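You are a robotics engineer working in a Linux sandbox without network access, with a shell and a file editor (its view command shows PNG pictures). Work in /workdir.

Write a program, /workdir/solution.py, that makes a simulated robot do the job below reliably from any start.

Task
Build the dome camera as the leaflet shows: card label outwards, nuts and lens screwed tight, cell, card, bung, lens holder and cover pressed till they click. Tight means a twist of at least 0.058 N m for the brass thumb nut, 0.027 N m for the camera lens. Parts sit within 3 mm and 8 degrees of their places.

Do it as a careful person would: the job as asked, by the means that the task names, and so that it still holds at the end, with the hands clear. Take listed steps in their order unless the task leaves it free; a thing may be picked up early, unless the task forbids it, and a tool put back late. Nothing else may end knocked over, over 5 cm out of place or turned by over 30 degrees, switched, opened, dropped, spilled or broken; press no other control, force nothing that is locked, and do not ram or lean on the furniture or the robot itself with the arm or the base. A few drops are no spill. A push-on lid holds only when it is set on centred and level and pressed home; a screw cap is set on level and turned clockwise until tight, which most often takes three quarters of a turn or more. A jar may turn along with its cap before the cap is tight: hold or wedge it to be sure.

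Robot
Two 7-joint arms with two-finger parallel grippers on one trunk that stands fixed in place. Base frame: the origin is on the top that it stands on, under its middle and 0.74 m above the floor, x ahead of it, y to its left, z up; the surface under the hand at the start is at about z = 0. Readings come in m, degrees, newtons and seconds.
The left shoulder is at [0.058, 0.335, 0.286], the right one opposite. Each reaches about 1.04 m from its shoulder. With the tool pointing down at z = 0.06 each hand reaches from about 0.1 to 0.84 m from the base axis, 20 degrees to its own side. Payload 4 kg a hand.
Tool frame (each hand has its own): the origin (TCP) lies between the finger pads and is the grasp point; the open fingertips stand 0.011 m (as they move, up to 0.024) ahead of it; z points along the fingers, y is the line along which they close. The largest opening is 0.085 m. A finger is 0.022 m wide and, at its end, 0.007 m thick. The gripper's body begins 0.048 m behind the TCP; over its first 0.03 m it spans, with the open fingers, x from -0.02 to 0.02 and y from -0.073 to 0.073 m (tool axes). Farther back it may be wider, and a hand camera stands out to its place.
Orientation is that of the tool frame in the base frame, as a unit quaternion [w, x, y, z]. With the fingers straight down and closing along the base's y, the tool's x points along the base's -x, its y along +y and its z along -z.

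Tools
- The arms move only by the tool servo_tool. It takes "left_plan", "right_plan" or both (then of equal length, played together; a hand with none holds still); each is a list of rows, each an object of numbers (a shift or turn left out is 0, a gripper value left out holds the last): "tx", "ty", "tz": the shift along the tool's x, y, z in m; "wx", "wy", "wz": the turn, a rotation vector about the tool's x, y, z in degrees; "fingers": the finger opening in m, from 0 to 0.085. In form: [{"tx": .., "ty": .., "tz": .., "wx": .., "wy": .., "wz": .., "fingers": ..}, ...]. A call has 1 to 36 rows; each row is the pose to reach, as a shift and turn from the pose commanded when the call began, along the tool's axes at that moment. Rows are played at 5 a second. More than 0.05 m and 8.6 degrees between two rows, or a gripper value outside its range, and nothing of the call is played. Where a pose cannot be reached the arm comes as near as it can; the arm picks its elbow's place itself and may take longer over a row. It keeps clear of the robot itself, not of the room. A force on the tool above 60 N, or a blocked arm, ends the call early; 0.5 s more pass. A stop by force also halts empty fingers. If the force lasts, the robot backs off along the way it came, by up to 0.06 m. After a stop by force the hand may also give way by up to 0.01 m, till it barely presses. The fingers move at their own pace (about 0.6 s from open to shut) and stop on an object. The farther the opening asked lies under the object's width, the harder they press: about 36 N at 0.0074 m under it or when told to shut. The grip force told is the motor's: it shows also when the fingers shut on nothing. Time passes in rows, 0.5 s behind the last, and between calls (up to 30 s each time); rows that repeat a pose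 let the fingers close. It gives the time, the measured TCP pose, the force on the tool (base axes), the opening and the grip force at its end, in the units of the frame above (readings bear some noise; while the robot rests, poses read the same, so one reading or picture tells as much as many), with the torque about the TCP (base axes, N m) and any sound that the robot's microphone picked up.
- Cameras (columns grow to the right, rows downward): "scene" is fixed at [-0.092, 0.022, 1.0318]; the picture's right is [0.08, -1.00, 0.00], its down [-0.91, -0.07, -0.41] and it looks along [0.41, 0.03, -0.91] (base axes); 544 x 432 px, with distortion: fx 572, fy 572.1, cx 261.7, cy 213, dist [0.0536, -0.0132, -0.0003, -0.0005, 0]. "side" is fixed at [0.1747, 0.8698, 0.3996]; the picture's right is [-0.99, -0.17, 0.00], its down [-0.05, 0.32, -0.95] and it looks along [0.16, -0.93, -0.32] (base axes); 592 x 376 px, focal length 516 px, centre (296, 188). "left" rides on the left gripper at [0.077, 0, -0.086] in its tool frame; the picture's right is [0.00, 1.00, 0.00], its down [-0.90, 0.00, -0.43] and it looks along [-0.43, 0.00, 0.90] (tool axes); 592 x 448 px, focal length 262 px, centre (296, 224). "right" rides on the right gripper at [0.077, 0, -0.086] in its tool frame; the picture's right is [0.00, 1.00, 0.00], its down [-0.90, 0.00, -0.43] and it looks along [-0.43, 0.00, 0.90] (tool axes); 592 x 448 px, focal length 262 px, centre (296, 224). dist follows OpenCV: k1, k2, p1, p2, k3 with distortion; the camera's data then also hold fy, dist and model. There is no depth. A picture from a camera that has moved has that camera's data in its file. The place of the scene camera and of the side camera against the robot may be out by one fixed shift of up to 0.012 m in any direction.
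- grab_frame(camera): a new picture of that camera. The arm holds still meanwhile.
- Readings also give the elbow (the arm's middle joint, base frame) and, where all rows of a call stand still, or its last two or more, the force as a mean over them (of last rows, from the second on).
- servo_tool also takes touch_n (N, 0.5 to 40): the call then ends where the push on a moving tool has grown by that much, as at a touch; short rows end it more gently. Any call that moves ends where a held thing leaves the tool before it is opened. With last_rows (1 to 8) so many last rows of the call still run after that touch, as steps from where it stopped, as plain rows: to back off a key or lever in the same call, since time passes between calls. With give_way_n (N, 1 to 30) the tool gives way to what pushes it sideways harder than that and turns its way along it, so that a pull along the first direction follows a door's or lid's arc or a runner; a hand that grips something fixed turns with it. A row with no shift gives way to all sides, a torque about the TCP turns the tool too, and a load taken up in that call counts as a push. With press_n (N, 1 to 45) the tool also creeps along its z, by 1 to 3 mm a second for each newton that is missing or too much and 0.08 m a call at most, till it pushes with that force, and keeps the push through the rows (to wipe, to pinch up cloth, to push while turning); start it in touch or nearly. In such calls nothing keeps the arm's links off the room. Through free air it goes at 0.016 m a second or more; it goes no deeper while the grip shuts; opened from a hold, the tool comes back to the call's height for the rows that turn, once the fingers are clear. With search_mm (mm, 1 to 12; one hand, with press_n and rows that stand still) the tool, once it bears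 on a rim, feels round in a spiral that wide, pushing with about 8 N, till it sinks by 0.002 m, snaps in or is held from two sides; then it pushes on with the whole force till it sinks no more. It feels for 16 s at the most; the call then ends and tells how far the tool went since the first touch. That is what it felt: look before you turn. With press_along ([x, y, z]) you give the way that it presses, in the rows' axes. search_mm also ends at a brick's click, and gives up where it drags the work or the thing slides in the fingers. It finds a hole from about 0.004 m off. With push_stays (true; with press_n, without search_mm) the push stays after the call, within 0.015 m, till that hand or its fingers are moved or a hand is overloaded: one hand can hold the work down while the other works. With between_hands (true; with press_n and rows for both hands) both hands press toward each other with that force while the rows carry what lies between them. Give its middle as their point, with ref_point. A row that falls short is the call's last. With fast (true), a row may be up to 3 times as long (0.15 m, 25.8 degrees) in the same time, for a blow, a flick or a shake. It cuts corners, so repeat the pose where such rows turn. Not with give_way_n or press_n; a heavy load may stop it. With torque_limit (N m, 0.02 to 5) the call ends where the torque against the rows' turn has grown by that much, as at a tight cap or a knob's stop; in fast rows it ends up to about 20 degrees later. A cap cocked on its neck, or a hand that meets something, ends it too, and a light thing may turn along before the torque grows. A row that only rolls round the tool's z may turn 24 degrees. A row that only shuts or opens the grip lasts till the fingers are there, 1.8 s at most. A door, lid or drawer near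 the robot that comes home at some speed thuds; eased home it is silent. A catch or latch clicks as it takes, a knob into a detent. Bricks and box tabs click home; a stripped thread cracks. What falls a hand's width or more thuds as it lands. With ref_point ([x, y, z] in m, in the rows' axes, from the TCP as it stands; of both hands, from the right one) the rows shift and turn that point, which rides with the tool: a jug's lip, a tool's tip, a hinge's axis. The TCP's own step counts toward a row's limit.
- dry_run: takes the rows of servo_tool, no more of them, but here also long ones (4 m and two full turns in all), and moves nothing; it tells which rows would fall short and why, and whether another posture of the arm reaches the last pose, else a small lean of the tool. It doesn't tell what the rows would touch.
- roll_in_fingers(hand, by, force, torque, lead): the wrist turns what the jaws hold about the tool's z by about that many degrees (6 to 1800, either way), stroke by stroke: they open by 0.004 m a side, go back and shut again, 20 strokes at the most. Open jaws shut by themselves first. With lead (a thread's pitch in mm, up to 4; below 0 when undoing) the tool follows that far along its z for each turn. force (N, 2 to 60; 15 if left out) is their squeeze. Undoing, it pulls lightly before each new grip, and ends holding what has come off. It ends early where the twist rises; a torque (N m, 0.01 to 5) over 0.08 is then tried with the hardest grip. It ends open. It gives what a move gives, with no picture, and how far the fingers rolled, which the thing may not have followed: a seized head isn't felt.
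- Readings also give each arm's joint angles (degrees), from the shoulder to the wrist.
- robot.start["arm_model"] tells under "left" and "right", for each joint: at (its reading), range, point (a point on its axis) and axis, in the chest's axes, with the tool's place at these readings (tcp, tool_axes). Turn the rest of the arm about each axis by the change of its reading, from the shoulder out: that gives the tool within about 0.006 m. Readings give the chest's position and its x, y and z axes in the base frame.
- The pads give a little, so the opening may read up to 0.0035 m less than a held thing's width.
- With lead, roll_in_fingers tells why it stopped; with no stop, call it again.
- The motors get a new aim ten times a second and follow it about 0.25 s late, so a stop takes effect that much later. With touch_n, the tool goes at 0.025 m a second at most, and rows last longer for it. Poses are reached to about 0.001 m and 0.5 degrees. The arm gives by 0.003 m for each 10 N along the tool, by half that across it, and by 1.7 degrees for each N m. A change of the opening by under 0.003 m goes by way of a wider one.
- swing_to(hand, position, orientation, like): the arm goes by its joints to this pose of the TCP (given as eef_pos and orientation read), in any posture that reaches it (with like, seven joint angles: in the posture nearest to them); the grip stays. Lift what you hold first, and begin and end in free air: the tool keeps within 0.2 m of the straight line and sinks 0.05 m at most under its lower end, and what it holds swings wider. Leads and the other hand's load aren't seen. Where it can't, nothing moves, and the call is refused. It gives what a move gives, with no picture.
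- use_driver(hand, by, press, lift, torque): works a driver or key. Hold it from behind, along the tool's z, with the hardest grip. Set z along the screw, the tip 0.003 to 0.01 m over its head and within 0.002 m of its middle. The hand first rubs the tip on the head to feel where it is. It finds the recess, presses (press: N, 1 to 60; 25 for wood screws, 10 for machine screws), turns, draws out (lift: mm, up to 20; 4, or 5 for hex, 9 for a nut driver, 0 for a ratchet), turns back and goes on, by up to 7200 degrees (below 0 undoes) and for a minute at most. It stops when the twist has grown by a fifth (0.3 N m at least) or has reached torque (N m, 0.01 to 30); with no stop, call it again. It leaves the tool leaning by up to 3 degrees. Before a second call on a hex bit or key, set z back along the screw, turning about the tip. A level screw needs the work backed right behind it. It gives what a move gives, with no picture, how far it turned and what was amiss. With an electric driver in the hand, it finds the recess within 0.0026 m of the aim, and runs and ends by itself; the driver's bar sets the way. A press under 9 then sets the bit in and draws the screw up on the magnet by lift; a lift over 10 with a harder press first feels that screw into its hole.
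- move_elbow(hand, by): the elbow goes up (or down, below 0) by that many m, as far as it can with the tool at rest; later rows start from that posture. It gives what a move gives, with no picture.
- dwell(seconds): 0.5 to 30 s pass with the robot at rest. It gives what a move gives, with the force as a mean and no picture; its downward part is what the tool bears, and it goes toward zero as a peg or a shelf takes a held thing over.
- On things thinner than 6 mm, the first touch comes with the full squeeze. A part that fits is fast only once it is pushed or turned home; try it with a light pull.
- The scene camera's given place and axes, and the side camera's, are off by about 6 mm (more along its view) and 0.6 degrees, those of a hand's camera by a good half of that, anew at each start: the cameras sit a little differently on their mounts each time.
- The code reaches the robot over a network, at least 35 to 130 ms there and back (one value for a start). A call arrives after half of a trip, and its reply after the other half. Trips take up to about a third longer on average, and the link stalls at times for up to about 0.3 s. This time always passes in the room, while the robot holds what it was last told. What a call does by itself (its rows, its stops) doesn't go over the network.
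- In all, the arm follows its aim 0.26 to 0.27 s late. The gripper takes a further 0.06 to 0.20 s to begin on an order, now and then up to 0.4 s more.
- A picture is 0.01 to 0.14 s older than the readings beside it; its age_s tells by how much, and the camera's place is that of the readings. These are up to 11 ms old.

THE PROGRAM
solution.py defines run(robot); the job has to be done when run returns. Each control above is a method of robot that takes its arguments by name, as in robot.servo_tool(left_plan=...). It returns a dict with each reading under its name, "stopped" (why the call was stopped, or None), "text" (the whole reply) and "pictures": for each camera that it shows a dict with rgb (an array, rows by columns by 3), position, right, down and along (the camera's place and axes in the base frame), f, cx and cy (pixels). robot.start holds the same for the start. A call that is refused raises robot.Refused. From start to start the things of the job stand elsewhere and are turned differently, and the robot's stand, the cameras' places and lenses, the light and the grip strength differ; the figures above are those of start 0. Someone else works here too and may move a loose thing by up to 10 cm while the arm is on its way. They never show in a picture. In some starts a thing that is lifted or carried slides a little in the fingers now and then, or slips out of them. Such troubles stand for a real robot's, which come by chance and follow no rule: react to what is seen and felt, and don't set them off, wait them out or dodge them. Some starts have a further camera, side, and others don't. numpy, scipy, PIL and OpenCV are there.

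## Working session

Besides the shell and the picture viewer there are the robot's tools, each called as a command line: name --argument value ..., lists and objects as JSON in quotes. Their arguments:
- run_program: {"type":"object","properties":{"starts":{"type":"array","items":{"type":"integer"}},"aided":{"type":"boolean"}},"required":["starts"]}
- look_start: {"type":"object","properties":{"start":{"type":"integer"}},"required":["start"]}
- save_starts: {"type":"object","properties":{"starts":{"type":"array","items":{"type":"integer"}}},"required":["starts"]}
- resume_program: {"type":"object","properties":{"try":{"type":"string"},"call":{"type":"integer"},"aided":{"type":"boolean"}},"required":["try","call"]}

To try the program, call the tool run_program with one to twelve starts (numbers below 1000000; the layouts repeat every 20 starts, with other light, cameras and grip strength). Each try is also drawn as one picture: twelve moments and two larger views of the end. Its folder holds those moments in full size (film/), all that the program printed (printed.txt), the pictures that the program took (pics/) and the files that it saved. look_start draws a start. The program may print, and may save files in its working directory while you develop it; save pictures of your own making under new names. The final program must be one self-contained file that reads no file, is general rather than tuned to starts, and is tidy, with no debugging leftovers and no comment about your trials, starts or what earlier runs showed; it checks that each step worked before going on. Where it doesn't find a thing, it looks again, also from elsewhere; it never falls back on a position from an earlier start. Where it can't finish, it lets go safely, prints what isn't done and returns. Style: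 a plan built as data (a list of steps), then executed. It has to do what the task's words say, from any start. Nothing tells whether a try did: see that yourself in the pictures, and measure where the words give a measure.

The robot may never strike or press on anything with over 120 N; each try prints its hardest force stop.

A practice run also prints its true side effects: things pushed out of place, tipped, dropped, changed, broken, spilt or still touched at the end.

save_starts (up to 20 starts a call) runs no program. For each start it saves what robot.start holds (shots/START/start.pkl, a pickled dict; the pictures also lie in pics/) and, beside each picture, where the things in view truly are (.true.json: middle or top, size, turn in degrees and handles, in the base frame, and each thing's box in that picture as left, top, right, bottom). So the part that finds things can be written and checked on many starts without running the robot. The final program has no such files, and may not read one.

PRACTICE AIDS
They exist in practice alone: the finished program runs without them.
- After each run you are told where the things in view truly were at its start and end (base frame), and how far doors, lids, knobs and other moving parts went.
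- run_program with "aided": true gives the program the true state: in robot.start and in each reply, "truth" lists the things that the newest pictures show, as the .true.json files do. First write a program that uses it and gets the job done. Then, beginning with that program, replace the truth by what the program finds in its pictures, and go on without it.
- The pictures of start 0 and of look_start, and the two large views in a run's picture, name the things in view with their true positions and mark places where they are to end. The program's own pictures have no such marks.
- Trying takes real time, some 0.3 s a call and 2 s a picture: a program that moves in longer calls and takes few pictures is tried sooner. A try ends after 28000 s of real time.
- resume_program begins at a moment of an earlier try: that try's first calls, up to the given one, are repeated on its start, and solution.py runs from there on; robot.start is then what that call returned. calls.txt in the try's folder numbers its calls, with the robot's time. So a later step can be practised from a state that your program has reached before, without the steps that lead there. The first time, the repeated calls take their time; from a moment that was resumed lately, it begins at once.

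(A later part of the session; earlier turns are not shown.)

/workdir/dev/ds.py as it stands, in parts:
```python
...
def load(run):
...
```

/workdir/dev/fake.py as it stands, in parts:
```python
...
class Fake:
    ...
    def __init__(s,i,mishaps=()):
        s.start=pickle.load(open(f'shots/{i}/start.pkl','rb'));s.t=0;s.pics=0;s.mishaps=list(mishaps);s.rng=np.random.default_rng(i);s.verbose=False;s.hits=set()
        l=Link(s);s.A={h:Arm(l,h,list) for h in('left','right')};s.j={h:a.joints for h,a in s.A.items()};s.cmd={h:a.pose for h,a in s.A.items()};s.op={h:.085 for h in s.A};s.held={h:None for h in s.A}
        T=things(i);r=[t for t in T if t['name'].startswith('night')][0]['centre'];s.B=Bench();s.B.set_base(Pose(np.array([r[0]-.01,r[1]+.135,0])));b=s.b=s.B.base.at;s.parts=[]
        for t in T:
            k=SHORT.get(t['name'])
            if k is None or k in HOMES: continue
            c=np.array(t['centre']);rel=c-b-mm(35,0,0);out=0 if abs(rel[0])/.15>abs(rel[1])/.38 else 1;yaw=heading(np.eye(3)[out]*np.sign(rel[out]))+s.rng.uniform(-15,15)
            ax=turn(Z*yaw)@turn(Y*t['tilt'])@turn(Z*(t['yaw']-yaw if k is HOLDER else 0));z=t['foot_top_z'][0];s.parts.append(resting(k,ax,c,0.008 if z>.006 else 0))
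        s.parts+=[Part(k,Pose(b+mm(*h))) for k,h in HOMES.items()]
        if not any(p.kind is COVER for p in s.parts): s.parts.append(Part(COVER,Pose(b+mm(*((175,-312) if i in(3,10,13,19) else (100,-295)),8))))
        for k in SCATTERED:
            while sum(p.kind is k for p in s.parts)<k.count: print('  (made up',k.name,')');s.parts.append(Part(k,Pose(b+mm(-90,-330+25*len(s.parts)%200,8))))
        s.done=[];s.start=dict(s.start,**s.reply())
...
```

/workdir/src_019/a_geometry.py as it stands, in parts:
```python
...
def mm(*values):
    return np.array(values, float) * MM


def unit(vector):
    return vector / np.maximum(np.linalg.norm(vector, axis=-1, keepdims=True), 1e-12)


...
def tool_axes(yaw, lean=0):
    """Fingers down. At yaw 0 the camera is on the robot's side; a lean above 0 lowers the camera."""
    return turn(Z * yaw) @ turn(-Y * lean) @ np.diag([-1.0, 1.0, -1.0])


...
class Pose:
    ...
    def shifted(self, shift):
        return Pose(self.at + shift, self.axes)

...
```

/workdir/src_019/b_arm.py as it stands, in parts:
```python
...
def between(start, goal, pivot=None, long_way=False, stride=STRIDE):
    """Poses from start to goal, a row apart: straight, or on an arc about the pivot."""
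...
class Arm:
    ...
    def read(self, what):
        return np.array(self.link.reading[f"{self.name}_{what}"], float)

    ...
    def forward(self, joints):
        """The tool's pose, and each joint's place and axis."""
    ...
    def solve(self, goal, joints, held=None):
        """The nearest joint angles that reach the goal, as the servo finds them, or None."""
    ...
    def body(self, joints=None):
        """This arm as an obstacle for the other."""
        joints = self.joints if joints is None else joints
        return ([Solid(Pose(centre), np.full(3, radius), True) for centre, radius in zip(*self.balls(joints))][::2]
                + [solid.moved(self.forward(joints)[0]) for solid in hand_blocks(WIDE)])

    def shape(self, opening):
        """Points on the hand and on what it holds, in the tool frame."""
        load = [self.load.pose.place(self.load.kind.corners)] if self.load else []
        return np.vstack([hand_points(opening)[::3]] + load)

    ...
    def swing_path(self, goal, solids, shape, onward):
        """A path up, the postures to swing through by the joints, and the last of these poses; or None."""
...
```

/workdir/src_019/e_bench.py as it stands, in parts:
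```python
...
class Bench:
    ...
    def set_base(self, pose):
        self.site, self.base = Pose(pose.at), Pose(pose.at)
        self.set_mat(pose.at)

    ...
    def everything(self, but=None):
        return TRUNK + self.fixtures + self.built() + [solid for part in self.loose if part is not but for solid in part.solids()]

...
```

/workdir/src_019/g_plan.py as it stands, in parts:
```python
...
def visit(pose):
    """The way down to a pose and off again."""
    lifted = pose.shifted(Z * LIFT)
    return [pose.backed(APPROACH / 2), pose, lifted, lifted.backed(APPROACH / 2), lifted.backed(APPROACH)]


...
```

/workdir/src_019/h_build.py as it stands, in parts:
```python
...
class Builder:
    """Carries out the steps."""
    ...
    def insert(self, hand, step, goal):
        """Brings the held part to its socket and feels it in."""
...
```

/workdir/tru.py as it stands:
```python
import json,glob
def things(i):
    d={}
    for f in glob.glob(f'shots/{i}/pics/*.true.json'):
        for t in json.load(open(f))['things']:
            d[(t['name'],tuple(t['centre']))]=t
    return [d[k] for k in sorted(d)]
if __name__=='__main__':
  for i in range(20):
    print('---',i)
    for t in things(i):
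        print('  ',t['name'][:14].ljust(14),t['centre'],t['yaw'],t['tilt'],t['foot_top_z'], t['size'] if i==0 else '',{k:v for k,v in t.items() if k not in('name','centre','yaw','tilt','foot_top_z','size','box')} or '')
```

run_program --starts '[0,5,10,17]' --aided true

```text
start 0: the program ran to its end; ended at 500 s after 398 calls; force stops 0; side effects: none; picture: runs/020_start0/film.png
truly, at the start (base frame, m): drying capsule middle [0.152, -0.025, 0.012], turned -26.0 degrees; blue circuit board middle [0.335, 0.195, 0.023], turned -90.0 degrees; green sensor board middle [0.335, 0.295, 0.02], turned -90.0 degrees; board spacer middle [0.387, 0.356, 0.015], turned 143.0 degrees; board spacer middle [0.483, 0.034, 0.014], turned -149.0 degrees; board spacer middle [0.481, -0.001, 0.014], turned 56.0 degrees; night lamp ring middle [0.33, -0.105, 0.02], turned -90.0 degrees; lens collar middle [0.128, 0.046, 0.009], turned 12.0 degrees; clock cell middle [0.466, 0.127, 0.021], turned 159.0 degrees; memory card middle [0.255, 0.28, 0.024], turned -90.0 degrees; cable hole bung middle [0.472, 0.275, 0.018], turned -4.0 degrees; brass thumb nut middle [0.446, -0.02, 0.013], turned -64.0 degrees; brass thumb nut middle [0.091, -0.207, 0.005], turned 52.0 degrees; brass thumb nut middle [0.518, -0.205, 0.005], turned 149.0 degrees; lens holder middle [0.262, -0.342, 0.018], turned 60.0 degrees; camera lens middle [0.153, -0.317, 0.011], turned -138.0 degrees
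truly, at the end (base frame, m): drying capsule middle [0.152, -0.025, 0.012], turned -26.0 degrees; blue circuit board middle [0.272, 0.151, 0.014], turned -89.0 degrees; green sensor board middle [0.335, 0.295, 0.02], turned -90.0 degrees; board spacer middle [0.387, 0.356, 0.015], turned 143.0 degrees; board spacer middle [0.483, 0.034, 0.014], turned -149.0 degrees; board spacer middle [0.481, -0.001, 0.014], turned 56.0 degrees; night lamp ring middle [0.33, -0.105, 0.02], turned -90.0 degrees; lens collar middle [0.128, 0.046, 0.009], turned 12.0 degrees; clock cell middle [0.466, 0.127, 0.021], turned 159.0 degrees; memory card middle [0.408, 0.094, 0.009], turned -89.0 degrees; cable hole bung middle [0.472, 0.275, 0.018], turned -4.0 degrees; brass thumb nut middle [0.446, -0.02, 0.013], turned -64.0 degrees; brass thumb nut middle [0.091, -0.207, 0.005], turned 52.0 degrees; brass thumb nut middle [0.518, -0.205, 0.005], turned 149.0 degrees; lens holder middle [0.262, -0.342, 0.018], turned 60.0 degrees; camera lens middle [0.153, -0.317, 0.011], turned -138.0 degrees
The dome camera is built.

start 5: the program ran to its end; ended at 333 s after 262 calls; force stops 0; side effects: none; picture: runs/020_start5/film.png
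truly, at the start (base frame, m): drying capsule middle [0.155, -0.028, 0.012], turned 64.0 degrees; blue circuit board middle [0.335, 0.195, 0.023], turned -90.0 degrees; green sensor board middle [0.335, 0.295, 0.02], turned -90.0 degrees; board spacer middle [0.367, 0.352, 0.014], turned 168.0 degrees; board spacer middle [0.289, 0.39, 0.015], turned -22.0 degrees; board spacer middle [0.481, 0.255, 0.014], turned -47.0 degrees; night lamp ring middle [0.33, -0.105, 0.02], turned -90.0 degrees; lens collar middle [0.458, -0.081, 0.017], turned 13.0 degrees; clock cell middle [0.464, 0.137, 0.021], turned 177.0 degrees; memory card middle [0.255, 0.28, 0.024], turned -90.0 degrees; cable hole bung middle [0.225, 0.01, 0.018], turned 134.0 degrees; brass thumb nut middle [0.484, 0.09, 0.013], turned -38.0 degrees; brass thumb nut middle [0.427, 0.011, 0.013], turned 54.0 degrees; brass thumb nut middle [0.46, -0.165, 0.013], turned -174.0 degrees; lens holder middle [0.12, -0.043, 0.01], turned 91.0 degrees; camera lens middle [0.245, -0.31, 0.019], turned 137.0 degrees
truly, at the end (base frame, m): drying capsule middle [0.155, -0.028, 0.012], turned 64.0 degrees; blue circuit board middle [0.269, 0.149, 0.014], turned -91.0 degrees; green sensor board middle [0.335, 0.295, 0.02], turned -90.0 degrees; board spacer middle [0.367, 0.352, 0.015], turned 168.0 degrees; board spacer middle [0.289, 0.39, 0.015], turned -22.0 degrees; board spacer middle [0.481, 0.255, 0.014], turned -47.0 degrees; night lamp ring middle [0.33, -0.105, 0.02], turned -90.0 degrees; lens collar middle [0.458, -0.081, 0.017], turned 13.0 degrees; clock cell middle [0.464, 0.137, 0.021], turned 177.0 degrees; memory card middle [0.41, 0.095, 0.009], turned -88.0 degrees; cable hole bung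 middle [0.225, 0.01, 0.018], turned 134.0 degrees; brass thumb nut middle [0.484, 0.09, 0.013], turned -38.0 degrees; brass thumb nut middle [0.427, 0.011, 0.013], turned 54.0 degrees; brass thumb nut middle [0.46, -0.165, 0.013], turned -174.0 degrees; lens holder middle [0.12, -0.043, 0.01], turned 91.0 degrees; camera lens middle [0.245, -0.31, 0.019], turned 137.0 degrees
^^
  File "solution.py", line 1969, in play
    _play(s, path, fingers)
    ~~~~~^^^^^^^^^^^^^^^^^^
  File "solution.py", line 376, in play
    raise Trouble(f"the {self.name} arm did not get through: {reply['stopped'] or 'it fell short'}")
<run_path>.Trouble: the right arm did not get through: stopped in row 1 (right hand): the held thing left the tool; the commanded pose is now the measured one

The dome camera is built.

start 10: the program ran to its end; ended at 465 s after 387 calls; force stops 0; side effects: none; picture: runs/020_start10/film.png
truly, at the start (base frame, m): drying capsule middle [0.416, 0.142, 0.02], turned 122.0 degrees; blue circuit board middle [0.285, 0.145, 0.023], turned -90.0 degrees; green sensor board middle [0.285, 0.245, 0.02], turned -90.0 degrees; board spacer middle [0.368, 0.074, 0.014], turned 105.0 degrees; board spacer middle [0.094, 0.23, 0.006], turned 134.0 degrees; board spacer middle [0.428, 0.113, 0.014], turned -80.0 degrees; night lamp ring middle [0.28, -0.155, 0.02], turned -90.0 degrees; lens collar middle [0.424, -0.02, 0.017], turned -149.0 degrees; clock cell middle [0.394, 0.278, 0.022], turned -19.0 degrees; memory card middle [0.205, 0.23, 0.024], turned -90.0 degrees; cable hole bung middle [0.159, 0.336, 0.018], turned 48.0 degrees; brass thumb nut middle [0.466, -0.207, 0.007], turned 88.0 degrees; brass thumb nut middle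 [0.412, -0.183, 0.013], turned 57.0 degrees; brass thumb nut middle [0.273, -0.443, 0.005], turned 78.0 degrees; lens holder middle [0.436, -0.114, 0.018], turned 125.0 degrees; camera lens middle [0.115, 0.025, 0.011], turned 38.0 degrees
truly, at the end (base frame, m): drying capsule middle [0.416, 0.142, 0.02], turned 122.0 degrees; blue circuit board middle [0.226, 0.101, 0.013], turned -91.0 degrees; green sensor board middle [0.285, 0.245, 0.02], turned -90.0 degrees; board spacer middle [0.368, 0.074, 0.014], turned 105.0 degrees; board spacer middle [0.094, 0.23, 0.006], turned 134.0 degrees; board spacer middle [0.428, 0.113, 0.014], turned -80.0 degrees; night lamp ring middle [0.28, -0.155, 0.02], turned -90.0 degrees; lens collar middle [0.424, -0.02, 0.017], turned -149.0 degrees; clock cell middle [0.394, 0.278, 0.022], turned -19.0 degrees; memory card middle [0.359, -0.074, 0.009], turned -88.0 degrees; cable hole bung middle [0.159, 0.336, 0.018], turned 48.0 degrees; brass thumb nut middle [0.466, -0.207, 0.007], turned 88.0 degrees; brass thumb nut middle [0.412, -0.183, 0.013], turned 57.0 degrees; brass thumb nut middle [0.273, -0.443, 0.005], turned 78.0 degrees; lens holder middle [0.436, -0.114, 0.018], turned 125.0 degrees; camera lens middle [0.115, 0.025, 0.011], turned 38.0 degrees
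The dome camera is built.

start 17: the program ran to its end; ended at 490 s after 386 calls; force stops 0; side effects: none; picture: runs/020_start17/film.png
truly, at the start (base frame, m): drying capsule middle [0.162, 0.372, 0.006], turned -2.0 degrees; blue circuit board middle [0.285, 0.145, 0.023], turned -90.0 degrees; green sensor board middle [0.285, 0.245, 0.02], turned -90.0 degrees; board spacer middle [0.465, 0.207, 0.006], turned -87.0 degrees; board spacer middle [0.24, 0.311, 0.015], turned -176.0 degrees; board spacer middle [0.425, 0.203, 0.014], turned -167.0 degrees; night lamp ring middle [0.28, -0.155, 0.02], turned -90.0 degrees; lens collar middle [0.417, -0.1, 0.017], turned 25.0 degrees; clock cell middle [0.319, 0.324, 0.022], turned 104.0 degrees; memory card middle [0.205, 0.23, 0.024], turned -90.0 degrees; cable hole bung middle [0.443, 0.155, 0.018], turned 157.0 degrees; brass thumb nut middle [0.426, 0.026, 0.013], turned -47.0 degrees; brass thumb nut middle [0.123, -0.176, 0.005], turned -96.0 degrees; lens holder middle [0.368, -0.179, 0.018], turned 2.0 degrees; dome cover middle [0.37, -0.315, 0.053], turned -90.0 degrees; dome camera leaflet middle [0.58, -0.024, 0.133], turned -89.0 degrees
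truly, at the end (base frame, m): drying capsule middle [0.162, 0.372, 0.006], turned -2.0 degrees; blue circuit board middle [0.223, 0.1, 0.014], turned -90.0 degrees; green sensor board middle [0.285, 0.245, 0.02], turned -90.0 degrees; board spacer middle [0.465, 0.207, 0.006], turned -87.0 degrees; board spacer middle [0.24, 0.311, 0.014], turned -176.0 degrees; board spacer middle [0.425, 0.203, 0.015], turned -167.0 degrees; night lamp ring middle [0.28, -0.155, 0.02], turned -90.0 degrees; lens collar middle [0.417, -0.1, 0.018], turned 25.0 degrees; clock cell middle [0.319, 0.324, 0.022], turned 104.0 degrees; memory card middle [0.357, -0.079, 0.01], turned -91.0 degrees; cable hole bung middle [0.443, 0.155, 0.018], turned 157.0 degrees; brass thumb nut middle [0.065, 0.058, 0.005], turned -163.0 degrees; brass thumb nut middle [0.426, 0.026, 0.014], turned -47.0 degrees; brass thumb nut middle [0.123, -0.176, 0.005], turned -96.0 degrees; lens holder middle [0.368, -0.179, 0.019], turned 2.0 degrees; camera lens middle [0.24, -0.359, 0.019], turned -69.0 degrees
The dome camera is built.
```

```bash
cd /workdir && for s in 0 5 10 17; do echo == $s; grep -E "^# (RES|card lies|Trace|TROUB)" runs/020_start$s/log.txt | cut -c1-150; done; ./lg 020_start0 "VARIANT" 48 170 | sed 's/servo //'
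```

```text
== 0
# RESULT gentle FAILED op 13.9
# RESULT press05 FAILED op 14.0
# RESULT gentle press05 FAILED op 14.2
# RESULT gentle up op 14.1 [([0.27, 0.151, 0.014], 0, -90.0)]
# RESULT press12 FAILED op 14.1
# RESULT plain FAILED op 13.8
# RESULT gentle press10 up op 14.1 [([0.272, 0.151, 0.014], 0, -89.0)]
# card lies [([0.41, 0.092, 0.009], 90, -90.0)]
# RESULT gentle op 23.7 [([0.41, 0.093, 0.017], 90, -89.0)]
# RESULT press05 op 24.2 [([0.409, 0.092, 0.015], 90, -90.0)]
# RESULT gentle press05 op 23.8 [([0.409, 0.093, 0.015], 90, -90.0)]
# RESULT gentle up op 23.8 [([0.41, 0.093, 0.017], 90, -90.0)]
# RESULT press12 op 24.1 [([0.408, 0.092, 0.01], 90, -90.0)]
# RESULT plain op 24.0 [([0.409, 0.093, 0.017], 90, -89.0)]
# RESULT gentle press10 up op 24.0 [([0.408, 0.094, 0.012], 90, -89.0)]
== 5
# TROUBLE in lower : the right arm did not get through: stopped in row 1 (right hand): the held thing left the tool; the commanded pose is now the mea
# TROUBLE in set_down : the right arm did not get through: stopped in row 1 (right hand): the held thing left the tool; the commanded pose is now the 
# Traceback (most recent call last):
# card lies [([0.41, 0.091, 0.009], 90, -88.0)]
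# RESULT gentle op 24.1 [([0.41, 0.093, 0.017], 90, -88.0)]
# RESULT press05 op 23.9 [([0.41, 0.092, 0.014], 90, -88.0)]
# RESULT gentle press05 op 24.0 [([0.41, 0.092, 0.014], 90, -88.0)]
# RESULT gentle up op 23.8 [([0.411, 0.092, 0.017], 91, -88.0)]
# RESULT press12 op 24.0 [([0.411, 0.094, 0.009], 90, -88.0)]
# RESULT plain op 23.9 [([0.41, 0.095, 0.018], 90, -89.0)]
# RESULT gentle press10 up op 23.9 [([0.41, 0.095, 0.01], 90, -88.0)]
== 10
# RESULT gentle FAILED op 13.7
# RESULT press05 FAILED op 13.7
# RESULT gentle press05 FAILED op 14.1
# RESULT gentle up op 14.0 [([0.225, 0.101, 0.014], 0, -91.0)]
# RESULT press12 FAILED op 14.1
# RESULT plain FAILED op 14.0
# RESULT gentle press10 up op 13.8 [([0.226, 0.103, 0.013], 0, -91.0)]
# card lies [([0.36, -0.08, 0.009], 90, -89.0)]
# RESULT gentle op 22.9 [([0.361, -0.081, 0.016], 88, -89.0)]
# RESULT press05 op 23.9 [([0.361, -0.077, 0.016], 90, -90.0)]
# RESULT gentle press05 op 24.4 [([0.361, -0.076, 0.017], 90, -89.0)]
# RESULT gentle up op 0.0 [([0.36, -0.074, 0.009], 90, -88.0)]
# RESULT press12 op 24.2 [([0.36, -0.073, 0.012], 90, -88.0)]
# RESULT plain op 24.1 [([0.361, -0.074, 0.017], 90, -88.0)]
# RESULT gentle press10 up op 0.0 [([0.359, -0.074, 0.009], 90, -88.0)]
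== 17
# RESULT gentle FAILED op 13.8
# RESULT press05 FAILED op 14.0
# RESULT gentle press05 FAILED op 13.8
# RESULT gentle up op 14.2 [([0.221, 0.1, 0.014], 0, -90.0)]
# RESULT press12 FAILED op 14.2
# RESULT plain FAILED op 13.9
# RESULT gentle press10 up op 14.0 [([0.224, 0.1, 0.013], 0, -90.0)]
# card lies [([0.358, -0.08, 0.01], 90, -90.0)]
# RESULT gentle op 23.9 [([0.357, -0.08, 0.017], 90, -90.0)]
# RESULT press05 op 23.9 [([0.358, -0.08, 0.016], 90, -90.0)]
# RESULT gentle press05 op 24.1 [([0.358, -0.08, 0.017], 90, -91.0)]
# RESULT gentle up op 23.8 [([0.359, -0.08, 0.017], 90, -91.0)]
# RESULT press12 op 24.0 [([0.358, -0.08, 0.012], 90, -90.0)]
# RESULT plain op 24.0 [([0.357, -0.079, 0.017], 90, -90.0)]
# RESULT gentle press10 up op 0.0 [([0.357, -0.078, 0.01], 90, -91.0)]
# VARIANT gentle
92 t142 r 1 p [269.3 151.6 49.8] yaw -89.9 tilt 0.2 F [0.7, -0.3, -0.7] Tz 0.01 op 68.2 g 0 
# seen 0.67 [0.2701 0.1509 0.0135] [([0.27, 0.151, 0.014], 0, -90.0)]
95 t144 r 1 p [269.3 150.3 35. ] yaw -89.9 tilt 0.2 F [0.3, -0.9, 0.3] Tz -0.01 op 68.2 g 0 
96 t145 r 1 p [269.6 151.2 33.7] yaw -89.9 tilt 0.2 F [0.4, 0.1, -0.2] Tz 0.0 op 68.2 g 0 
97 t146 r 1 p [270.1 150.5 28.7] yaw -89.9 tilt 0.2 F [-0.2, -0.5, 0.2] Tz 0.02 op 68.2 g 0 
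98 t147 r 2 p [270.1 150.5 28.9] yaw -89.9 tilt 0.2 F [1.3, 0.2, -0.8] Tz 0.01 op 59.3 g 0 
99 t148 r 8 {'touch_n': 1.5} p [270. 151.2 27.2] yaw -89.9 tilt 0.2 F [0.4, -0.2, 0.4] Tz 0.0 op 59.3 g 0 S5: touch  S5: touch
100 t150 r 3 p [270.5 151.5 28.9] yaw -89.9 tilt 0.2 F [0.1, -1.7, 3.4] Tz -0.02 op 54.3 g 1 
101 t151 r 3 p [270.5 151.8 29.9] yaw -89.9 tilt 0.3 F [-0.4, -1.0, 5.3] Tz 0.0 op 52.1 g 2 
102 t153 r 2 p [270.1 153.6 34. ] yaw -89.8 tilt 0.3 F [-1.4, -1.1, 11.6] Tz 0.01 op 13.9 g 36 
# RESULT gentle FAILED op 13.9
103 t155 r 1 p [270.7 152.5 33.7] yaw -90.3 tilt 0.5 F [0.5, 0.2, 6.0] Tz -0.01 op 18.0 g 0 
104 t156 r 1 p [271.1 150.6 44.8] yaw -90.3 tilt 0.3 F [0.2, -0.3, -0.1] Tz 0.0 op 18.0 g 0 
# VARIANT press05
105 t157 r 1 p [270.3 149.8 45.1] yaw -89.5 tilt 0.6 F [-0.1, 0.6, -0.4] Tz 0.01 op 68.6 g 0 
# seen 0.67 [0.2701 0.1509 0.0135] [([0.27, 0.151, 0.014], 0, -90.0)]
108 t159 r 1 p [269.6 148.5 29.8] yaw -89.5 tilt 0.6 F [-0.6, 0.6, 0.2] Tz -0.02 op 68.6 g 0 
109 t160 r 1 p [270.3 150. 31.7] yaw -89.5 tilt 0.4 F [-0.6, -0.2, -1.2] Tz -0.03 op 68.6 g 0 
110 t161 r 1 p [270.1 151. 34.2] yaw -89.5 tilt 0.3 F [1.0, -0.2, -0.1] Tz -0.01 op 68.6 g 0 
111 t162 r 1 p [270.4 151. 29.8] yaw -89.5 tilt 0.1 F [-0.4, 0.1, 1.0] Tz 0.05 op 68.6 g 0 
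112 t163 r 2 p [270.4 151.1 29.7] yaw -89.5 tilt 0.1 F [0.5, -0.5, 0.7] Tz -0.01 op 60.6 g 0 
113 t165 r 8 {'touch_n': 1.5} p [270. 151.9 27.1] yaw -89.5 tilt 0.2 F [0.2, 0.0, -0.1] Tz 0.0 op 60.6 g 0 S8: touch  S8: touch
114 t167 r 8 {'press_n': 5.0} p [270.1 152.1 26.8] yaw -89.5 tilt 0.2 F [-0.4, -1.5, 6.2] Tz 0.01 op 60.6 g 1 
115 t170 r 3 {'press_n': 5.0} p [270. 153.7 33.9] yaw -89.8 tilt 0.3 F [0.5, 1.5, 5.8] Tz -0.02 op 14.0 g 35 
# RESULT press05 FAILED op 14.0
116 t171 r 1 p [269.2 152.3 34.2] yaw -89.8 tilt 0.3 F [0.6, 0.5, 1.5] Tz -0.02 op 17.8 g 0 
117 t172 r 1 p [268.1 151.4 48.4] yaw -89.8 tilt 0.4 F [0.8, 0.3, -0.6] Tz 0.01 op 17.8 g 0 
# VARIANT gentle press05
118 t173 r 1 p [270.4 150.5 47.2] yaw -89.8 tilt 0.3 F [-0.7, 0.5, -0.4] Tz -0.02 op 68.5 g 0 
# seen 0.67 [0.2703 0.151 0.0135] [([0.27, 0.151, 0.014], 0, -90.0)]
121 t175 r 1 p [269.4 150.3 32.6] yaw -89.8 tilt 0.3 F [0.5, -0.4, 1.1] Tz 0.01 op 68.5 g 0 
122 t176 r 1 p [270.9 151.2 32.5] yaw -89.8 tilt 0.3 F [0.7, 0.7, 0.1] Tz 0.01 op 68.5 g 0 
123 t177 r 1 p [270.6 150.7 33.6] yaw -89.8 tilt 0.3 F [-0.1, 0.3, -0.8] Tz -0.02 op 68.5 g 0 
124 t178 r 1 p [270.7 150.2 29.4] yaw -89.8 tilt 0.3 F [-0.2, -0.2, -0.1] Tz 0.02 op 68.5 g 0 
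125 t178 r 1 p [270.7 151.6 30. ] yaw -89.8 tilt 0.3 F [-0.6, -0.6, -0.2] Tz 0.0 op 68.5 g 0 
126 t179 r 1 p [270.8 150.5 29.8] yaw -89.8 tilt 0.3 F [-0.4, -0.9, 0.1] Tz -0.01 op 68.5 g 0 
127 t180 r 1 p [270.7 151. 29.7] yaw -89.8 tilt 0.3 F [-0.1, 0.0, -0.3] Tz -0.02 op 68.5 g 0 
128 t182 r 2 p [270.4 151.9 29.4] yaw -89.8 tilt 0.3 F [0.7, -0.7, 0.2] Tz 0.0 op 59.7 g 0 
129 t184 r 8 {'touch_n': 1.5} p [269.7 152. 27.2] yaw -89.8 tilt 0.3 F [0.4, 0.0, 1.0] Tz 0.02 op 59.7 g 0 S7: touch  S7: touch
130 t186 r 8 {'press_n': 5.0} p [269.7 152. 26.9] yaw -89.8 tilt 0.1 F [-1.2, -2.6, 5.7] Tz -0.02 op 59.7 g 0 
131 t188 r 3 {'press_n': 5.0} p [270.1 151.9 27.8] yaw -89.7 tilt 0.2 F [-0.9, -0.1, 3.4] Tz -0.01 op 55.8 g 1 
132 t189 r 3 p [269.7 152.4 29.7] yaw -89.7 tilt 0.2 F [-2.0, -1.8, 5.5] Tz 0.01 op 52.2 g 2 
133 t191 r 2 p [270.2 154.3 34. ] yaw -89.6 tilt 0.3 F [-1.2, -0.7, 12.5] Tz -0.01 op 14.2 g 36 
# RESULT gentle press05 FAILED op 14.2
134 t192 r 1 p [270.8 154.3 33.7] yaw -89.6 tilt 0.3 F [-0.4, 1.2, 6.7] Tz 0.0 op 17.5 g 0 
135 t193 r 1 p [270.5 151.3 44.6] yaw -89.6 tilt 0.3 F [-0.4, -0.3, 0.3] Tz 0.0 op 18.3 g 0 
# VARIANT gentle up
```

```bash
cd /workdir && for s in 0 5 10 17; do echo == $s; n=$(grep -n "GIVE WAY" runs/020_start$s/log.txt | cut -d: -f1); sed -n "$((n-2)),$((n+10))p" runs/020_start$s/log.txt | sed -E 's/ +/ /g; s/ j3 -?[0-9]+ j7 -?[0-9]+//' | cut -c1-150; done; ./lg 020_start0 "card lies" 14 170 | sed 's/servo //'
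```

```text
== 0
226 t306 servo r 2 p [254.8 279.7 52.7] yaw -87.6 tilt 0.2 F [-0.6, 0.1, -0.2] Tz -0.21 op 2.1 g 30 
# take width 2.1 foot 8.3 cpu 0.3
# GIVE WAY
227 t308 dwell r 0 {'seconds': 0.5} p [254.8 279.7 52.7] yaw -87.6 tilt 0.2 F [-1.4, 0.2, 0.7] Tz -0.26 op 2.1 g 30 
228 t309 servo r 6 {'give_way_n': 1} p [254.8 279.7 52.7] yaw -87.6 tilt 0.2 F [-0.2, 0.5, -0.2] Tz -0.24 op 2.1 g 30 
229 t310 dwell r 0 {'seconds': 0.5} p [254.8 279.7 52.7] yaw -87.6 tilt 0.2 F [-0.9, 0.3, -0.3] Tz -0.25 op 2.1 g 30 
230 t311 servo r 1 p [254.8 279.7 52.7] yaw -88.2 tilt 0.2 F [0.0, -0.1, 0.6] Tz -0.14 op 2.3 g 30 
231 t312 dwell r 0 {'seconds': 0.5} p [254.8 279.7 52.7] yaw -88.2 tilt 0.2 F [0.0, -0.4, 0.0] Tz -0.1 op 2.3 g 30 
232 t313 servo r 1 p [254.8 279.7 52.7] yaw -89.1 tilt 0.2 F [-0.5, -0.3, 0.0] Tz 0.0 op 2.3 g 30 
233 t314 dwell r 0 {'seconds': 0.5} p [254.8 279.7 52.7] yaw -89.1 tilt 0.2 F [-0.4, 0.4, -0.7] Tz 0.0 op 2.3 g 30 
234 t316 servo r 1 {'touch_n': 12} p [254.7 278.8 72.2] yaw -88.5 tilt 0.2 F [-0.7, 0.3, 0.5] Tz 0.01 op 2.3 g 30 
235 t316 servo r 1 p [255.5 277.7 94.9] yaw -88.5 tilt 0.1 F [0.3, -0.6, 0.4] Tz 0.01 op 2.3 g 29 
236 t319 servo r 11 p [421.5 90.3 87.8] yaw -88.1 tilt 34.9 F [0.7, 0.1, -1.0] Tz 0.01 op 2.3 g 30 
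== 5
96 t151 servo r 2 p [254.7 280. 53.3] yaw -87.5 tilt 0.1 F [0.1, -0.4, -0.5] Tz -0.17 op 2.2 g 16 
# take width 2.2 foot 8.3 cpu 0.4
# GIVE WAY
97 t152 dwell r 0 {'seconds': 0.5} p [254.6 280. 53.3] yaw -87.5 tilt 0.1 F [2.6, -0.1, 0.0] Tz -0.22 op 2.2 g 16 
98 t154 servo r 6 {'give_way_n': 1} p [254.7 280. 53.3] yaw -87.4 tilt 0.1 F [0.5, -0.4, -0.3] Tz -0.22 op 2.2 g 16 
99 t155 dwell r 0 {'seconds': 0.5} p [255. 280. 53.2] yaw -87.4 tilt 0.1 F [0.7, 0.1, -0.3] Tz -0.23 op 2.2 g 17 
100 t156 servo r 1 p [255. 280. 53.2] yaw -88.1 tilt 0.2 F [0.4, 0.6, 0.4] Tz -0.1 op 2.2 g 16 
101 t157 dwell r 0 {'seconds': 0.5} p [255. 280. 53.2] yaw -88.1 tilt 0.2 F [0.6, -0.2, 0.5] Tz -0.1 op 2.1 g 16 
102 t157 servo r 1 p [255. 280.1 53.1] yaw -89.0 tilt 0.2 F [0.3, 0.2, 0.7] Tz -0.01 op 2.1 g 16 
103 t158 dwell r 0 {'seconds': 0.5} p [255. 280.1 53.1] yaw -89.0 tilt 0.2 F [0.8, 0.0, 0.5] Tz 0.03 op 2.1 g 16 
104 t160 servo r 1 {'touch_n': 12} p [253.2 280.1 73.1] yaw -88.5 tilt 0.2 F [0.2, 0.7, 0.0] Tz 0.0 op 2.1 g 16 
105 t161 servo r 1 p [253.4 280.3 96.3] yaw -88.5 tilt 0.1 F [-0.1, 0.3, -0.5] Tz 0.0 op 2.1 g 17 
106 t164 servo r 11 p [419.1 90.6 84.3] yaw -88.2 tilt 35.1 F [-0.2, 0.2, 0.0] Tz 0.0 op 2.1 g 17 
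== 10
221 t285 servo r 2 p [205.1 230.7 52.7] yaw -87.6 tilt 0.4 F [-0.8, 2.1, 0.3] Tz -0.26 op 1.9 g 38 
# take width 1.9 foot 8.3 cpu 0.2
# GIVE WAY
222 t286 dwell r 0 {'seconds': 0.5} p [205.1 230.6 52.7] yaw -87.6 tilt 0.4 F [-1.2, 1.3, 0.2] Tz -0.28 op 1.9 g 38 
223 t288 servo r 6 {'give_way_n': 1} p [205.1 230.5 52.6] yaw -87.6 tilt 0.3 F [-0.1, 0.4, -0.6] Tz -0.26 op 1.9 g 38 
224 t289 dwell r 0 {'seconds': 0.5} p [205.1 230.5 52.6] yaw -87.6 tilt 0.3 F [-1.1, 0.0, 0.6] Tz -0.29 op 1.9 g 38 
225 t290 servo r 1 p [205.1 230.7 52.5] yaw -88.2 tilt 0.1 F [-0.4, -2.7, 0.9] Tz -0.09 op 1.9 g 37 
226 t291 dwell r 0 {'seconds': 0.5} p [205.1 231. 52.5] yaw -88.2 tilt 0.1 F [-0.8, -1.9, 0.0] Tz -0.11 op 1.9 g 38 
227 t292 servo r 1 p [205.1 231.8 53.6] yaw -89.2 tilt 0.1 F [-0.2, -0.3, 0.8] Tz 0.03 op 1.9 g 38 
228 t293 dwell r 0 {'seconds': 0.5} p [205.1 231.2 53. ] yaw -89.2 tilt 0.2 F [0.4, 0.2, 0.1] Tz -0.04 op 1.9 g 38 
229 t294 servo r 1 {'touch_n': 12} p [206.1 231.8 73.4] yaw -88.7 tilt 0.1 F [0.5, -0.3, -0.1] Tz 0.02 op 1.9 g 37 
230 t295 servo r 1 p [205.9 229.2 94.2] yaw -88.7 tilt 0.2 F [-0.4, 1.1, -0.2] Tz -0.01 op 1.9 g 38 
231 t299 servo r 16 p [371.6 -79.4 86.7] yaw -88.9 tilt 35.2 F [-1.4, 1.0, -0.3] Tz 0.0 op 1.9 g 38 
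== 17
218 t295 servo r 2 p [204.8 230. 53.1] yaw -87.2 tilt 0.4 F [0.0, 0.1, 0.0] Tz -0.27 op 2.6 g 26 
# take width 2.6 foot 8.3 cpu 0.1
# GIVE WAY
219 t296 dwell r 0 {'seconds': 0.5} p [204.8 230. 53.1] yaw -87.2 tilt 0.4 F [-0.2, 0.2, -0.1] Tz -0.28 op 2.6 g 26 
220 t298 servo r 6 {'give_way_n': 1} p [204.8 229.9 53.1] yaw -87.2 tilt 0.4 F [-0.2, 0.1, 0.8] Tz -0.28 op 2.6 g 26 
221 t299 dwell r 0 {'seconds': 0.5} p [204.8 229.9 53.1] yaw -87.2 tilt 0.4 F [-0.1, 0.0, 0.1] Tz -0.26 op 2.6 g 26 
222 t300 servo r 1 p [204.8 229.9 53.1] yaw -88.2 tilt 0.3 F [-0.7, -0.5, 0.8] Tz -0.07 op 2.2 g 26 
223 t301 dwell r 0 {'seconds': 0.5} p [204.8 229.9 53.1] yaw -88.2 tilt 0.3 F [0.3, -0.4, 0.8] Tz -0.08 op 2.2 g 26 
224 t302 servo r 1 p [204.8 230.1 54.2] yaw -89.0 tilt 0.3 F [-0.2, 0.2, 0.1] Tz 0.0 op 2.2 g 26 
225 t303 dwell r 0 {'seconds': 0.5} p [204.9 230.1 54.2] yaw -89.0 tilt 0.3 F [0.8, 0.5, 0.3] Tz 0.02 op 2.2 g 26 
226 t304 servo r 1 {'touch_n': 12} p [204.5 229.5 75. ] yaw -89.0 tilt 0.3 F [0.4, -0.7, -0.6] Tz -0.01 op 2.2 g 26 
227 t305 servo r 1 p [205.8 229.7 94.9] yaw -89.1 tilt 0.1 F [-0.3, -0.3, -0.9] Tz 0.0 op 2.2 g 26 
228 t309 servo r 16 p [369.4 -79.8 85.6] yaw -88.8 tilt 34.9 F [-0.4, 0.3, -1.1] Tz 0.05 op 2.2 g 26 
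# card lies [([0.41, 0.092, 0.009], 90, -90.0)]
242 t326 r 8 p [410.5 87.2 66.9] yaw -89.5 tilt 0.1 F [-0.3, 0.4, 0.2] Tz 0.01 op 85.2 g 0 
245 t331 r 13 p [404. 93.3 125.5] yaw -172.2 tilt 0.3 F [-0.1, -0.1, 0.6] Tz -0.02 op 85.2 g 0 
246 t332 r 3 p [403. 93.1 68.4] yaw -179.5 tilt 0.0 F [0.5, 0.5, -0.6] Tz -0.02 op 85.2 g 0 
# identify 2 views: card [408.6 92.1 9.2] tilt 90 yaw 0.5 s 0.66 ERR [-1.4 0.1 0.2] true tilt 90 yaw -90 cpu 1.9
# choose right grasp [399.6 92. 32.8] yaw -180 tilt 0 goal [129.7 29.9 75. ] yaw 90 tilt 45 RELAY cpu 0.4
249 t337 r 4 p [401. 92.8 92. ] yaw -179.0 tilt 0.2 F [0.4, -0.7, -0.5] Tz 0.0 op 36.3 g 0 
# VARIANT gentle
250 t338 r 1 p [400.5 93.4 53.2] yaw -178.9 tilt 0.2 F [0.4, -1.3, 0.7] Tz 0.01 op 36.3 g 0 
# seen 0.65 [0.4085 0.0924 0.0092] [([0.41, 0.092, 0.009], 90, -90.0)]
253 t340 r 1 p [400.4 93. 37.6] yaw -179.0 tilt 0.1 F [-0.6, 0.1, -1.0] Tz -0.01 op 36.3 g 0 
254 t341 r 1 p [399.8 92.9 37.4] yaw -178.5 tilt 0.2 F [0.0, -0.1, 0.0] Tz -0.03 op 36.3 g 0 
255 t342 r 1 p [399.6 92.8 37.6] yaw -179.0 tilt 0.1 F [-0.9, -0.4, -0.1] Tz 0.01 op 36.3 g 0 
256 t343 r 1 p [400.2 92.6 33.8] yaw -179.0 tilt 0.0 F [0.3, 0.1, 0.0] Tz -0.01 op 36.3 g 0 
```

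```bash
cd /workdir/dev && cat > t13.py <<'E'
import sys;sys.path.insert(0,'/workdir/dev')
from fake import *
def metas(run):
    f=open(f'/workdir/runs/{run}/meta.pkl','rb');L=[]
    try:
        while 1: L.append(pickle.load(f))
    except EOFError: return L
for run,call,ck,at,yaw,goal,gyaw in (('019_start6',832,12,(1.2,-433.1,179.7),-125.5,(99.4,-89.6,68),-90),('019_start7',621,11,(156.6,-258.4,179.3),29.7,(-79.6,-92.1,68),-29)):
    M=metas(run);st=M[0];m=[x for x in M[1:] if abs(x['call']-call)<3][0]
    c=pickle.load(open(sorted(glob.glob(f'runs/{run}/ck*.pkl'))[0],'rb'))
    class Rb: start=dict(st,**m['reading'])
    B=Builder(Rb);b=B.bench;b.set_base(Pose(c['site']))
    for h,t in zip(B.hands,c['hands']): h.splay=t[3]
    h=B.hands[1];j=h.joints;p0=h.pose
    for p in between(p0,Pose(mm(*at),p0.axes)): j=h.solve(p,j)
    Rb.start['right_joint angles']=j.tolist();Rb.start['right_eef_pos']=mm(*at).tolist();h.aim=h.pose
    lean=-np.degrees(np.arcsin(p0.axes[2,0]));print(run,j.round(),'lean',lean,np.allclose(tool_axes(yaw,lean),p0.axes,atol=.03))
    g=Pose(b.base.at+mm(*goal),tool_axes(gyaw,lean));sol=b.everything()+h.other.body();sh=h.shape(.02)
    w=h.swing_path(g,sol,sh,visit(g.shifted(-Z*.04)))
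    if not w: print('none');continue
    for a,c in zip([j]+w[1],w[1]):
        P=np.array([h.forward(q)[0].at for q in np.linspace(a,c,16)]);d=unit(P[-1]-P[0]);o=P-P[0];o=o-np.outer(o@d,d)
        print(' ',a.round(),'->',c.round(),'off line',np.linalg.norm(o,axis=1).max().round(3),'sink',(min(P[0,2],P[-1,2])-P[:,2].min()).round(3))
E
python t13.py
```

```text
019_start6 [ -84.   27.   52.  128.  -11.   76. -158.] lean -40.02963898442024 True
  [ -84.   27.   52.  128.  -11.   76. -158.] -> [-38.  24. -30. 126. -39.  48. 129.] off line 0.15 sink 0.044
019_start7 [  55.   31.   31.  123.   -8.   80. -165.] lean -50.073321714003036 True
  [  55.   31.   31.  123.   -8.   80. -165.] -> [ 15.  33.   0. 114. -33.  77. 157.] off line 0.023 sink 0.017
```

```bash
cd /workdir/dev && cat > t14.py <<'E'
import sys,pickle,glob,numpy as np
def metas(run):
    f=open(f'{run}/meta.pkl','rb');L=[]
    try:
        while 1: L.append(pickle.load(f))
    except EOFError: return L
for run in sorted(glob.glob('/workdir/runs/'+sys.argv[1])):
    M=metas(run)[1:];out=[]
    steps=[(int(l.split('call')[1].split()[0]),l.split()[3]) for l in open(run+'/log.txt') if '=== STEP' in l]
    last={}
    for m in M:
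        T={t['name']:t for t in m['truth'] or []}
        s=[k for c,k in steps if c<m['call']]
        if s and int(s[-1])>=12 and 'night lamp ring' in T:
            r=T['night lamp ring'];g=T.get('green sensor board');b=T.get('dome camera base');h=T.get('lens holder')
            v=(s[-1],r['yaw']+90,g and g['yaw']+90,b and b['yaw']+90,int(r['centre'][2]*1000))
            if v[1:]!=last: out.append(v);last=v[1:]
    print(run[-9:],' '.join('%s:r%s g%s b%s z%s|'%v for v in out).replace('.0','').replace('None','-'))
E
python t14.py '019_*'
```

```text
9_start10 12:r0 g-1 b- z20| 13:r0 g-1 b- z71| 13:r-1 g-1 b- z50| 14:r-3 g-1 b- z52| 15:r-3 g-1 b- z50| 15:r-1 g-1 b- z50|
9_start12 12:r1 g1 b- z20| 13:r1 g1 b- z68| 13:r1 g1 b- z50| 14:r-4 g0 b- z52| 15:r-4 g0 b- z50|
9_start13 12:r0 g-1 b- z20| 13:r-1 g-1 b- z70| 13:r-1 g-1 b- z50| 14:r-1 g-1 b- z51| 14:r-3 g-1 b- z52| 15:r-3 g-1 b- z50| 16:r-3 g-1 b- z51|
9_start15 12:r0 g-1 b- z20| 13:r0 g-1 b- z68| 13:r-1 g-1 b- z50| 14:r-1 g-1 b- z51| 15:r-1 g-1 b- z50|
9_start16 12:r0 g-1 b- z20| 13:r0 g-1 b- z69| 13:r0 g-1 b- z50| 14:r-2 g-1 b- z51| 15:r-2 g-1 b- z50|
9_start17 
9_start18 12:r0 g0 b- z20| 13:r0 g0 b- z70| 13:r0 g0 b- z50| 14:r-1 g0 b- z51| 15:r-1 g0 b- z50| 15:r1 g0 b- z50|
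9_start19 12:r0 g0 b- z20| 13:r0 g0 b- z69| 13:r1 g0 b- z50| 14:r-1 g-2 b- z52| 15:r-1 g-2 b- z50| 16:r-1 g-2 b- z51|
19_start3 12:r-1 g-1 b- z20| 13:r-1 g-1 b- z70| 13:r-1 g-1 b- z50| 14:r-5 g-2 b- z52| 15:r-5 g-2 b- z51| 15:r-5 g-2 b- z50| 16:r-5 g-2 b- z51|
19_start5 12:r0 g-1 b- z20| 13:r-1 g-1 b- z69| 13:r-1 g0 b- z50| 14:r-4 g-1 b- z51| 15:r-4 g-1 b- z50|
19_start6 12:r0 g-1 b- z20| 13:r0 g-1 b- z72| 13:r0 g-1 b- z50| 14:r-4 g-1 b- z51| 15:r-4 g-1 b- z50|
19_start7 12:r0 g-1 b- z20| 13:r0 g-1 b- z69| 13:r-1 g-1 b- z51| 14:r-5 g-1 b- z52| 15:r-5 g-1 b- z51|
```

```bash
cd /workdir/dev && cat > t15.py <<'E'
import sys,pickle,glob,numpy as np
exec(open('t14.py').read().split('for run in')[0])
for run in sorted(glob.glob('/workdir/runs/'+sys.argv[1])):
    M=metas(run)[1:];print(run)
    steps=[(int(l.split('call')[1].split()[0]),l.split()[3]) for l in open(run+'/log.txt') if '=== STEP' in l]
    last=None
    for m in M:
        T={t['name']:t for t in m['truth'] or []}
        s=[k for c,k in steps if c<m['call']]
        if s and int(s[-1])>=13 and 'night lamp ring' in T:
            v=' '.join('%s %d %s'%(n.split()[-1],round(T[n]['centre'][2]*1e3),[round(z*1e3) for z in T[n]['foot_top_z']]) for n in('dome camera base','green sensor board','lens holder','night lamp ring','camera lens','lens collar') if n in T)
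            if v!=last: print('  ',s[-1],m['call'],m['tag'],v);last=v
    print('  ',[l.split()[0]+l[l.index("'heard'"):][8:18] for l in open(run+'/log.txt') if "'heard'" in l][-7:])
E
python t15.py '019_start1[39]'; python t15.py '019_start3'
```

```text
/workdir/runs/019_start13
   13 674 close board 37 [34, 39] holder 46 [35, 56] ring 20 [17, 23] lens 19 [9, 30] collar 9 [0, 18]
   13 694 base board 37 [34, 39] holder 46 [35, 56] ring 70 [66, 75] lens 19 [9, 30] collar 9 [0, 18]
   13 705 base board 37 [34, 39] holder 45 [35, 56] ring 50 [47, 54] lens 19 [9, 30] collar 9 [0, 18]
   14 726 base board 37 [34, 39] holder 46 [35, 56] ring 51 [47, 54] lens 77 [66, 87] collar 9 [0, 18]
   14 741 base board 37 [34, 39] holder 47 [37, 57] ring 52 [49, 55] lens 60 [50, 71] collar 9 [0, 18]
   15 750 close board 37 [34, 39] holder 45 [35, 56] ring 50 [47, 54] lens 59 [49, 70] collar 9 [0, 18]
   15 769 base board 37 [34, 39] holder 45 [35, 56] ring 50 [47, 54] lens 59 [49, 70] collar 90 [81, 99]
   15 777 base board 37 [34, 39] holder 45 [35, 55] ring 50 [47, 53] lens 59 [49, 70] collar 62 [53, 71]
   16 788 close board 37 [34, 39] holder 45 [35, 56] ring 50 [47, 54] lens 59 [49, 70] collar 62 [53, 72]
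   16 829 scout board 37 [34, 39] holder 45 [35, 55] ring 50 [47, 54] lens 59 [49, 70] collar 62 [53, 72]
   16 854 base board 37 [34, 39] holder 46 [35, 56] ring 51 [47, 54] lens 59 [49, 70] collar 63 [53, 72]
   ["325 'snap'} h", "667 'snap', '", "729 'pop', 's", "745 'snap', '", "772 'pop'} he", "781 'snap', '", "861 'snap'} h"]
/workdir/runs/019_start19
   13 621 close board 37 [34, 39] holder 45 [35, 55] ring 20 [17, 23] lens 11 [0, 21] collar 14 [0, 29]
   13 642 base board 37 [34, 39] holder 45 [35, 55] ring 69 [65, 73] lens 11 [0, 21] collar 14 [0, 29]
   13 652 base board 37 [34, 39] holder 45 [35, 55] ring 50 [47, 53] lens 11 [0, 21] collar 14 [0, 29]
   14 692 base board 37 [34, 39] holder 45 [35, 55] ring 50 [47, 53] lens 75 [64, 85] collar 14 [0, 29]
   14 708 base board 37 [34, 39] holder 47 [37, 57] ring 52 [49, 55] lens 60 [50, 71] collar 14 [0, 29]
   15 719 close board 37 [34, 39] holder 46 [35, 56] ring 50 [47, 54] lens 59 [49, 70] collar 14 [0, 29]
   15 747 close board 37 [34, 39] holder 45 [35, 56] ring 50 [47, 54] lens 59 [49, 70] collar 17 [8, 26]
   15 766 base board 37 [34, 39] holder 46 [35, 56] ring 50 [47, 54] lens 59 [49, 70] collar 90 [80, 100]
   15 777 base board 37 [34, 39] holder 45 [35, 55] ring 50 [47, 53] lens 59 [49, 70] collar 62 [53, 71]
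   16 790 close board 37 [34, 39] holder 45 [35, 56] ring 50 [47, 54] lens 59 [49, 70] collar 62 [53, 72]
   16 832 base board 37 [34, 39] holder 46 [35, 56] ring 51 [47, 54] lens 59 [49, 70] collar 63 [53, 72]
   ["283 'snap'} h", "614 'snap', '", "698 'pop'} th", "714 'snap', '", "771 'pop', 's", "783 'snap', '", "837 'snap', '"]
/workdir/runs/019_start3
   13 744 close board 37 [34, 39] holder 45 [35, 55] ring 20 [17, 23] lens 19 [8, 29] collar 17 [8, 26]
   13 764 base board 37 [34, 39] holder 45 [35, 56] ring 70 [65, 75] lens 19 [8, 29] collar 17 [8, 26]
   13 775 base board 37 [34, 39] holder 45 [35, 55] ring 50 [47, 54] lens 19 [8, 29] collar 17 [8, 26]
   14 797 base board 37 [34, 39] holder 45 [35, 55] ring 50 [47, 54] lens 77 [66, 88] collar 17 [8, 26]
   14 814 base board 37 [34, 40] holder 47 [37, 57] ring 52 [49, 55] lens 60 [50, 71] collar 17 [8, 26]
   15 825 close board 37 [34, 40] holder 46 [36, 56] ring 51 [48, 54] lens 59 [49, 70] collar 17 [8, 26]
   15 845 base board 37 [34, 40] holder 46 [36, 56] ring 51 [48, 54] lens 59 [49, 70] collar 89 [79, 99]
   15 856 base board 37 [34, 40] holder 45 [35, 55] ring 50 [47, 54] lens 59 [49, 70] collar 62 [53, 71]
   16 865 close board 37 [34, 40] holder 46 [36, 56] ring 51 [48, 54] lens 59 [49, 70] collar 63 [54, 72]
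   16 883 base board 37 [34, 40] holder 46 [36, 56] ring 51 [47, 54] lens 59 [49, 70] collar 63 [54, 72]
   ["284 'snap', '", "737 'snap', '", "803 'pop'} th", "820 'snap', '", "850 'pop', 's", "860 'snap', '", "888 'snap', '"]
```

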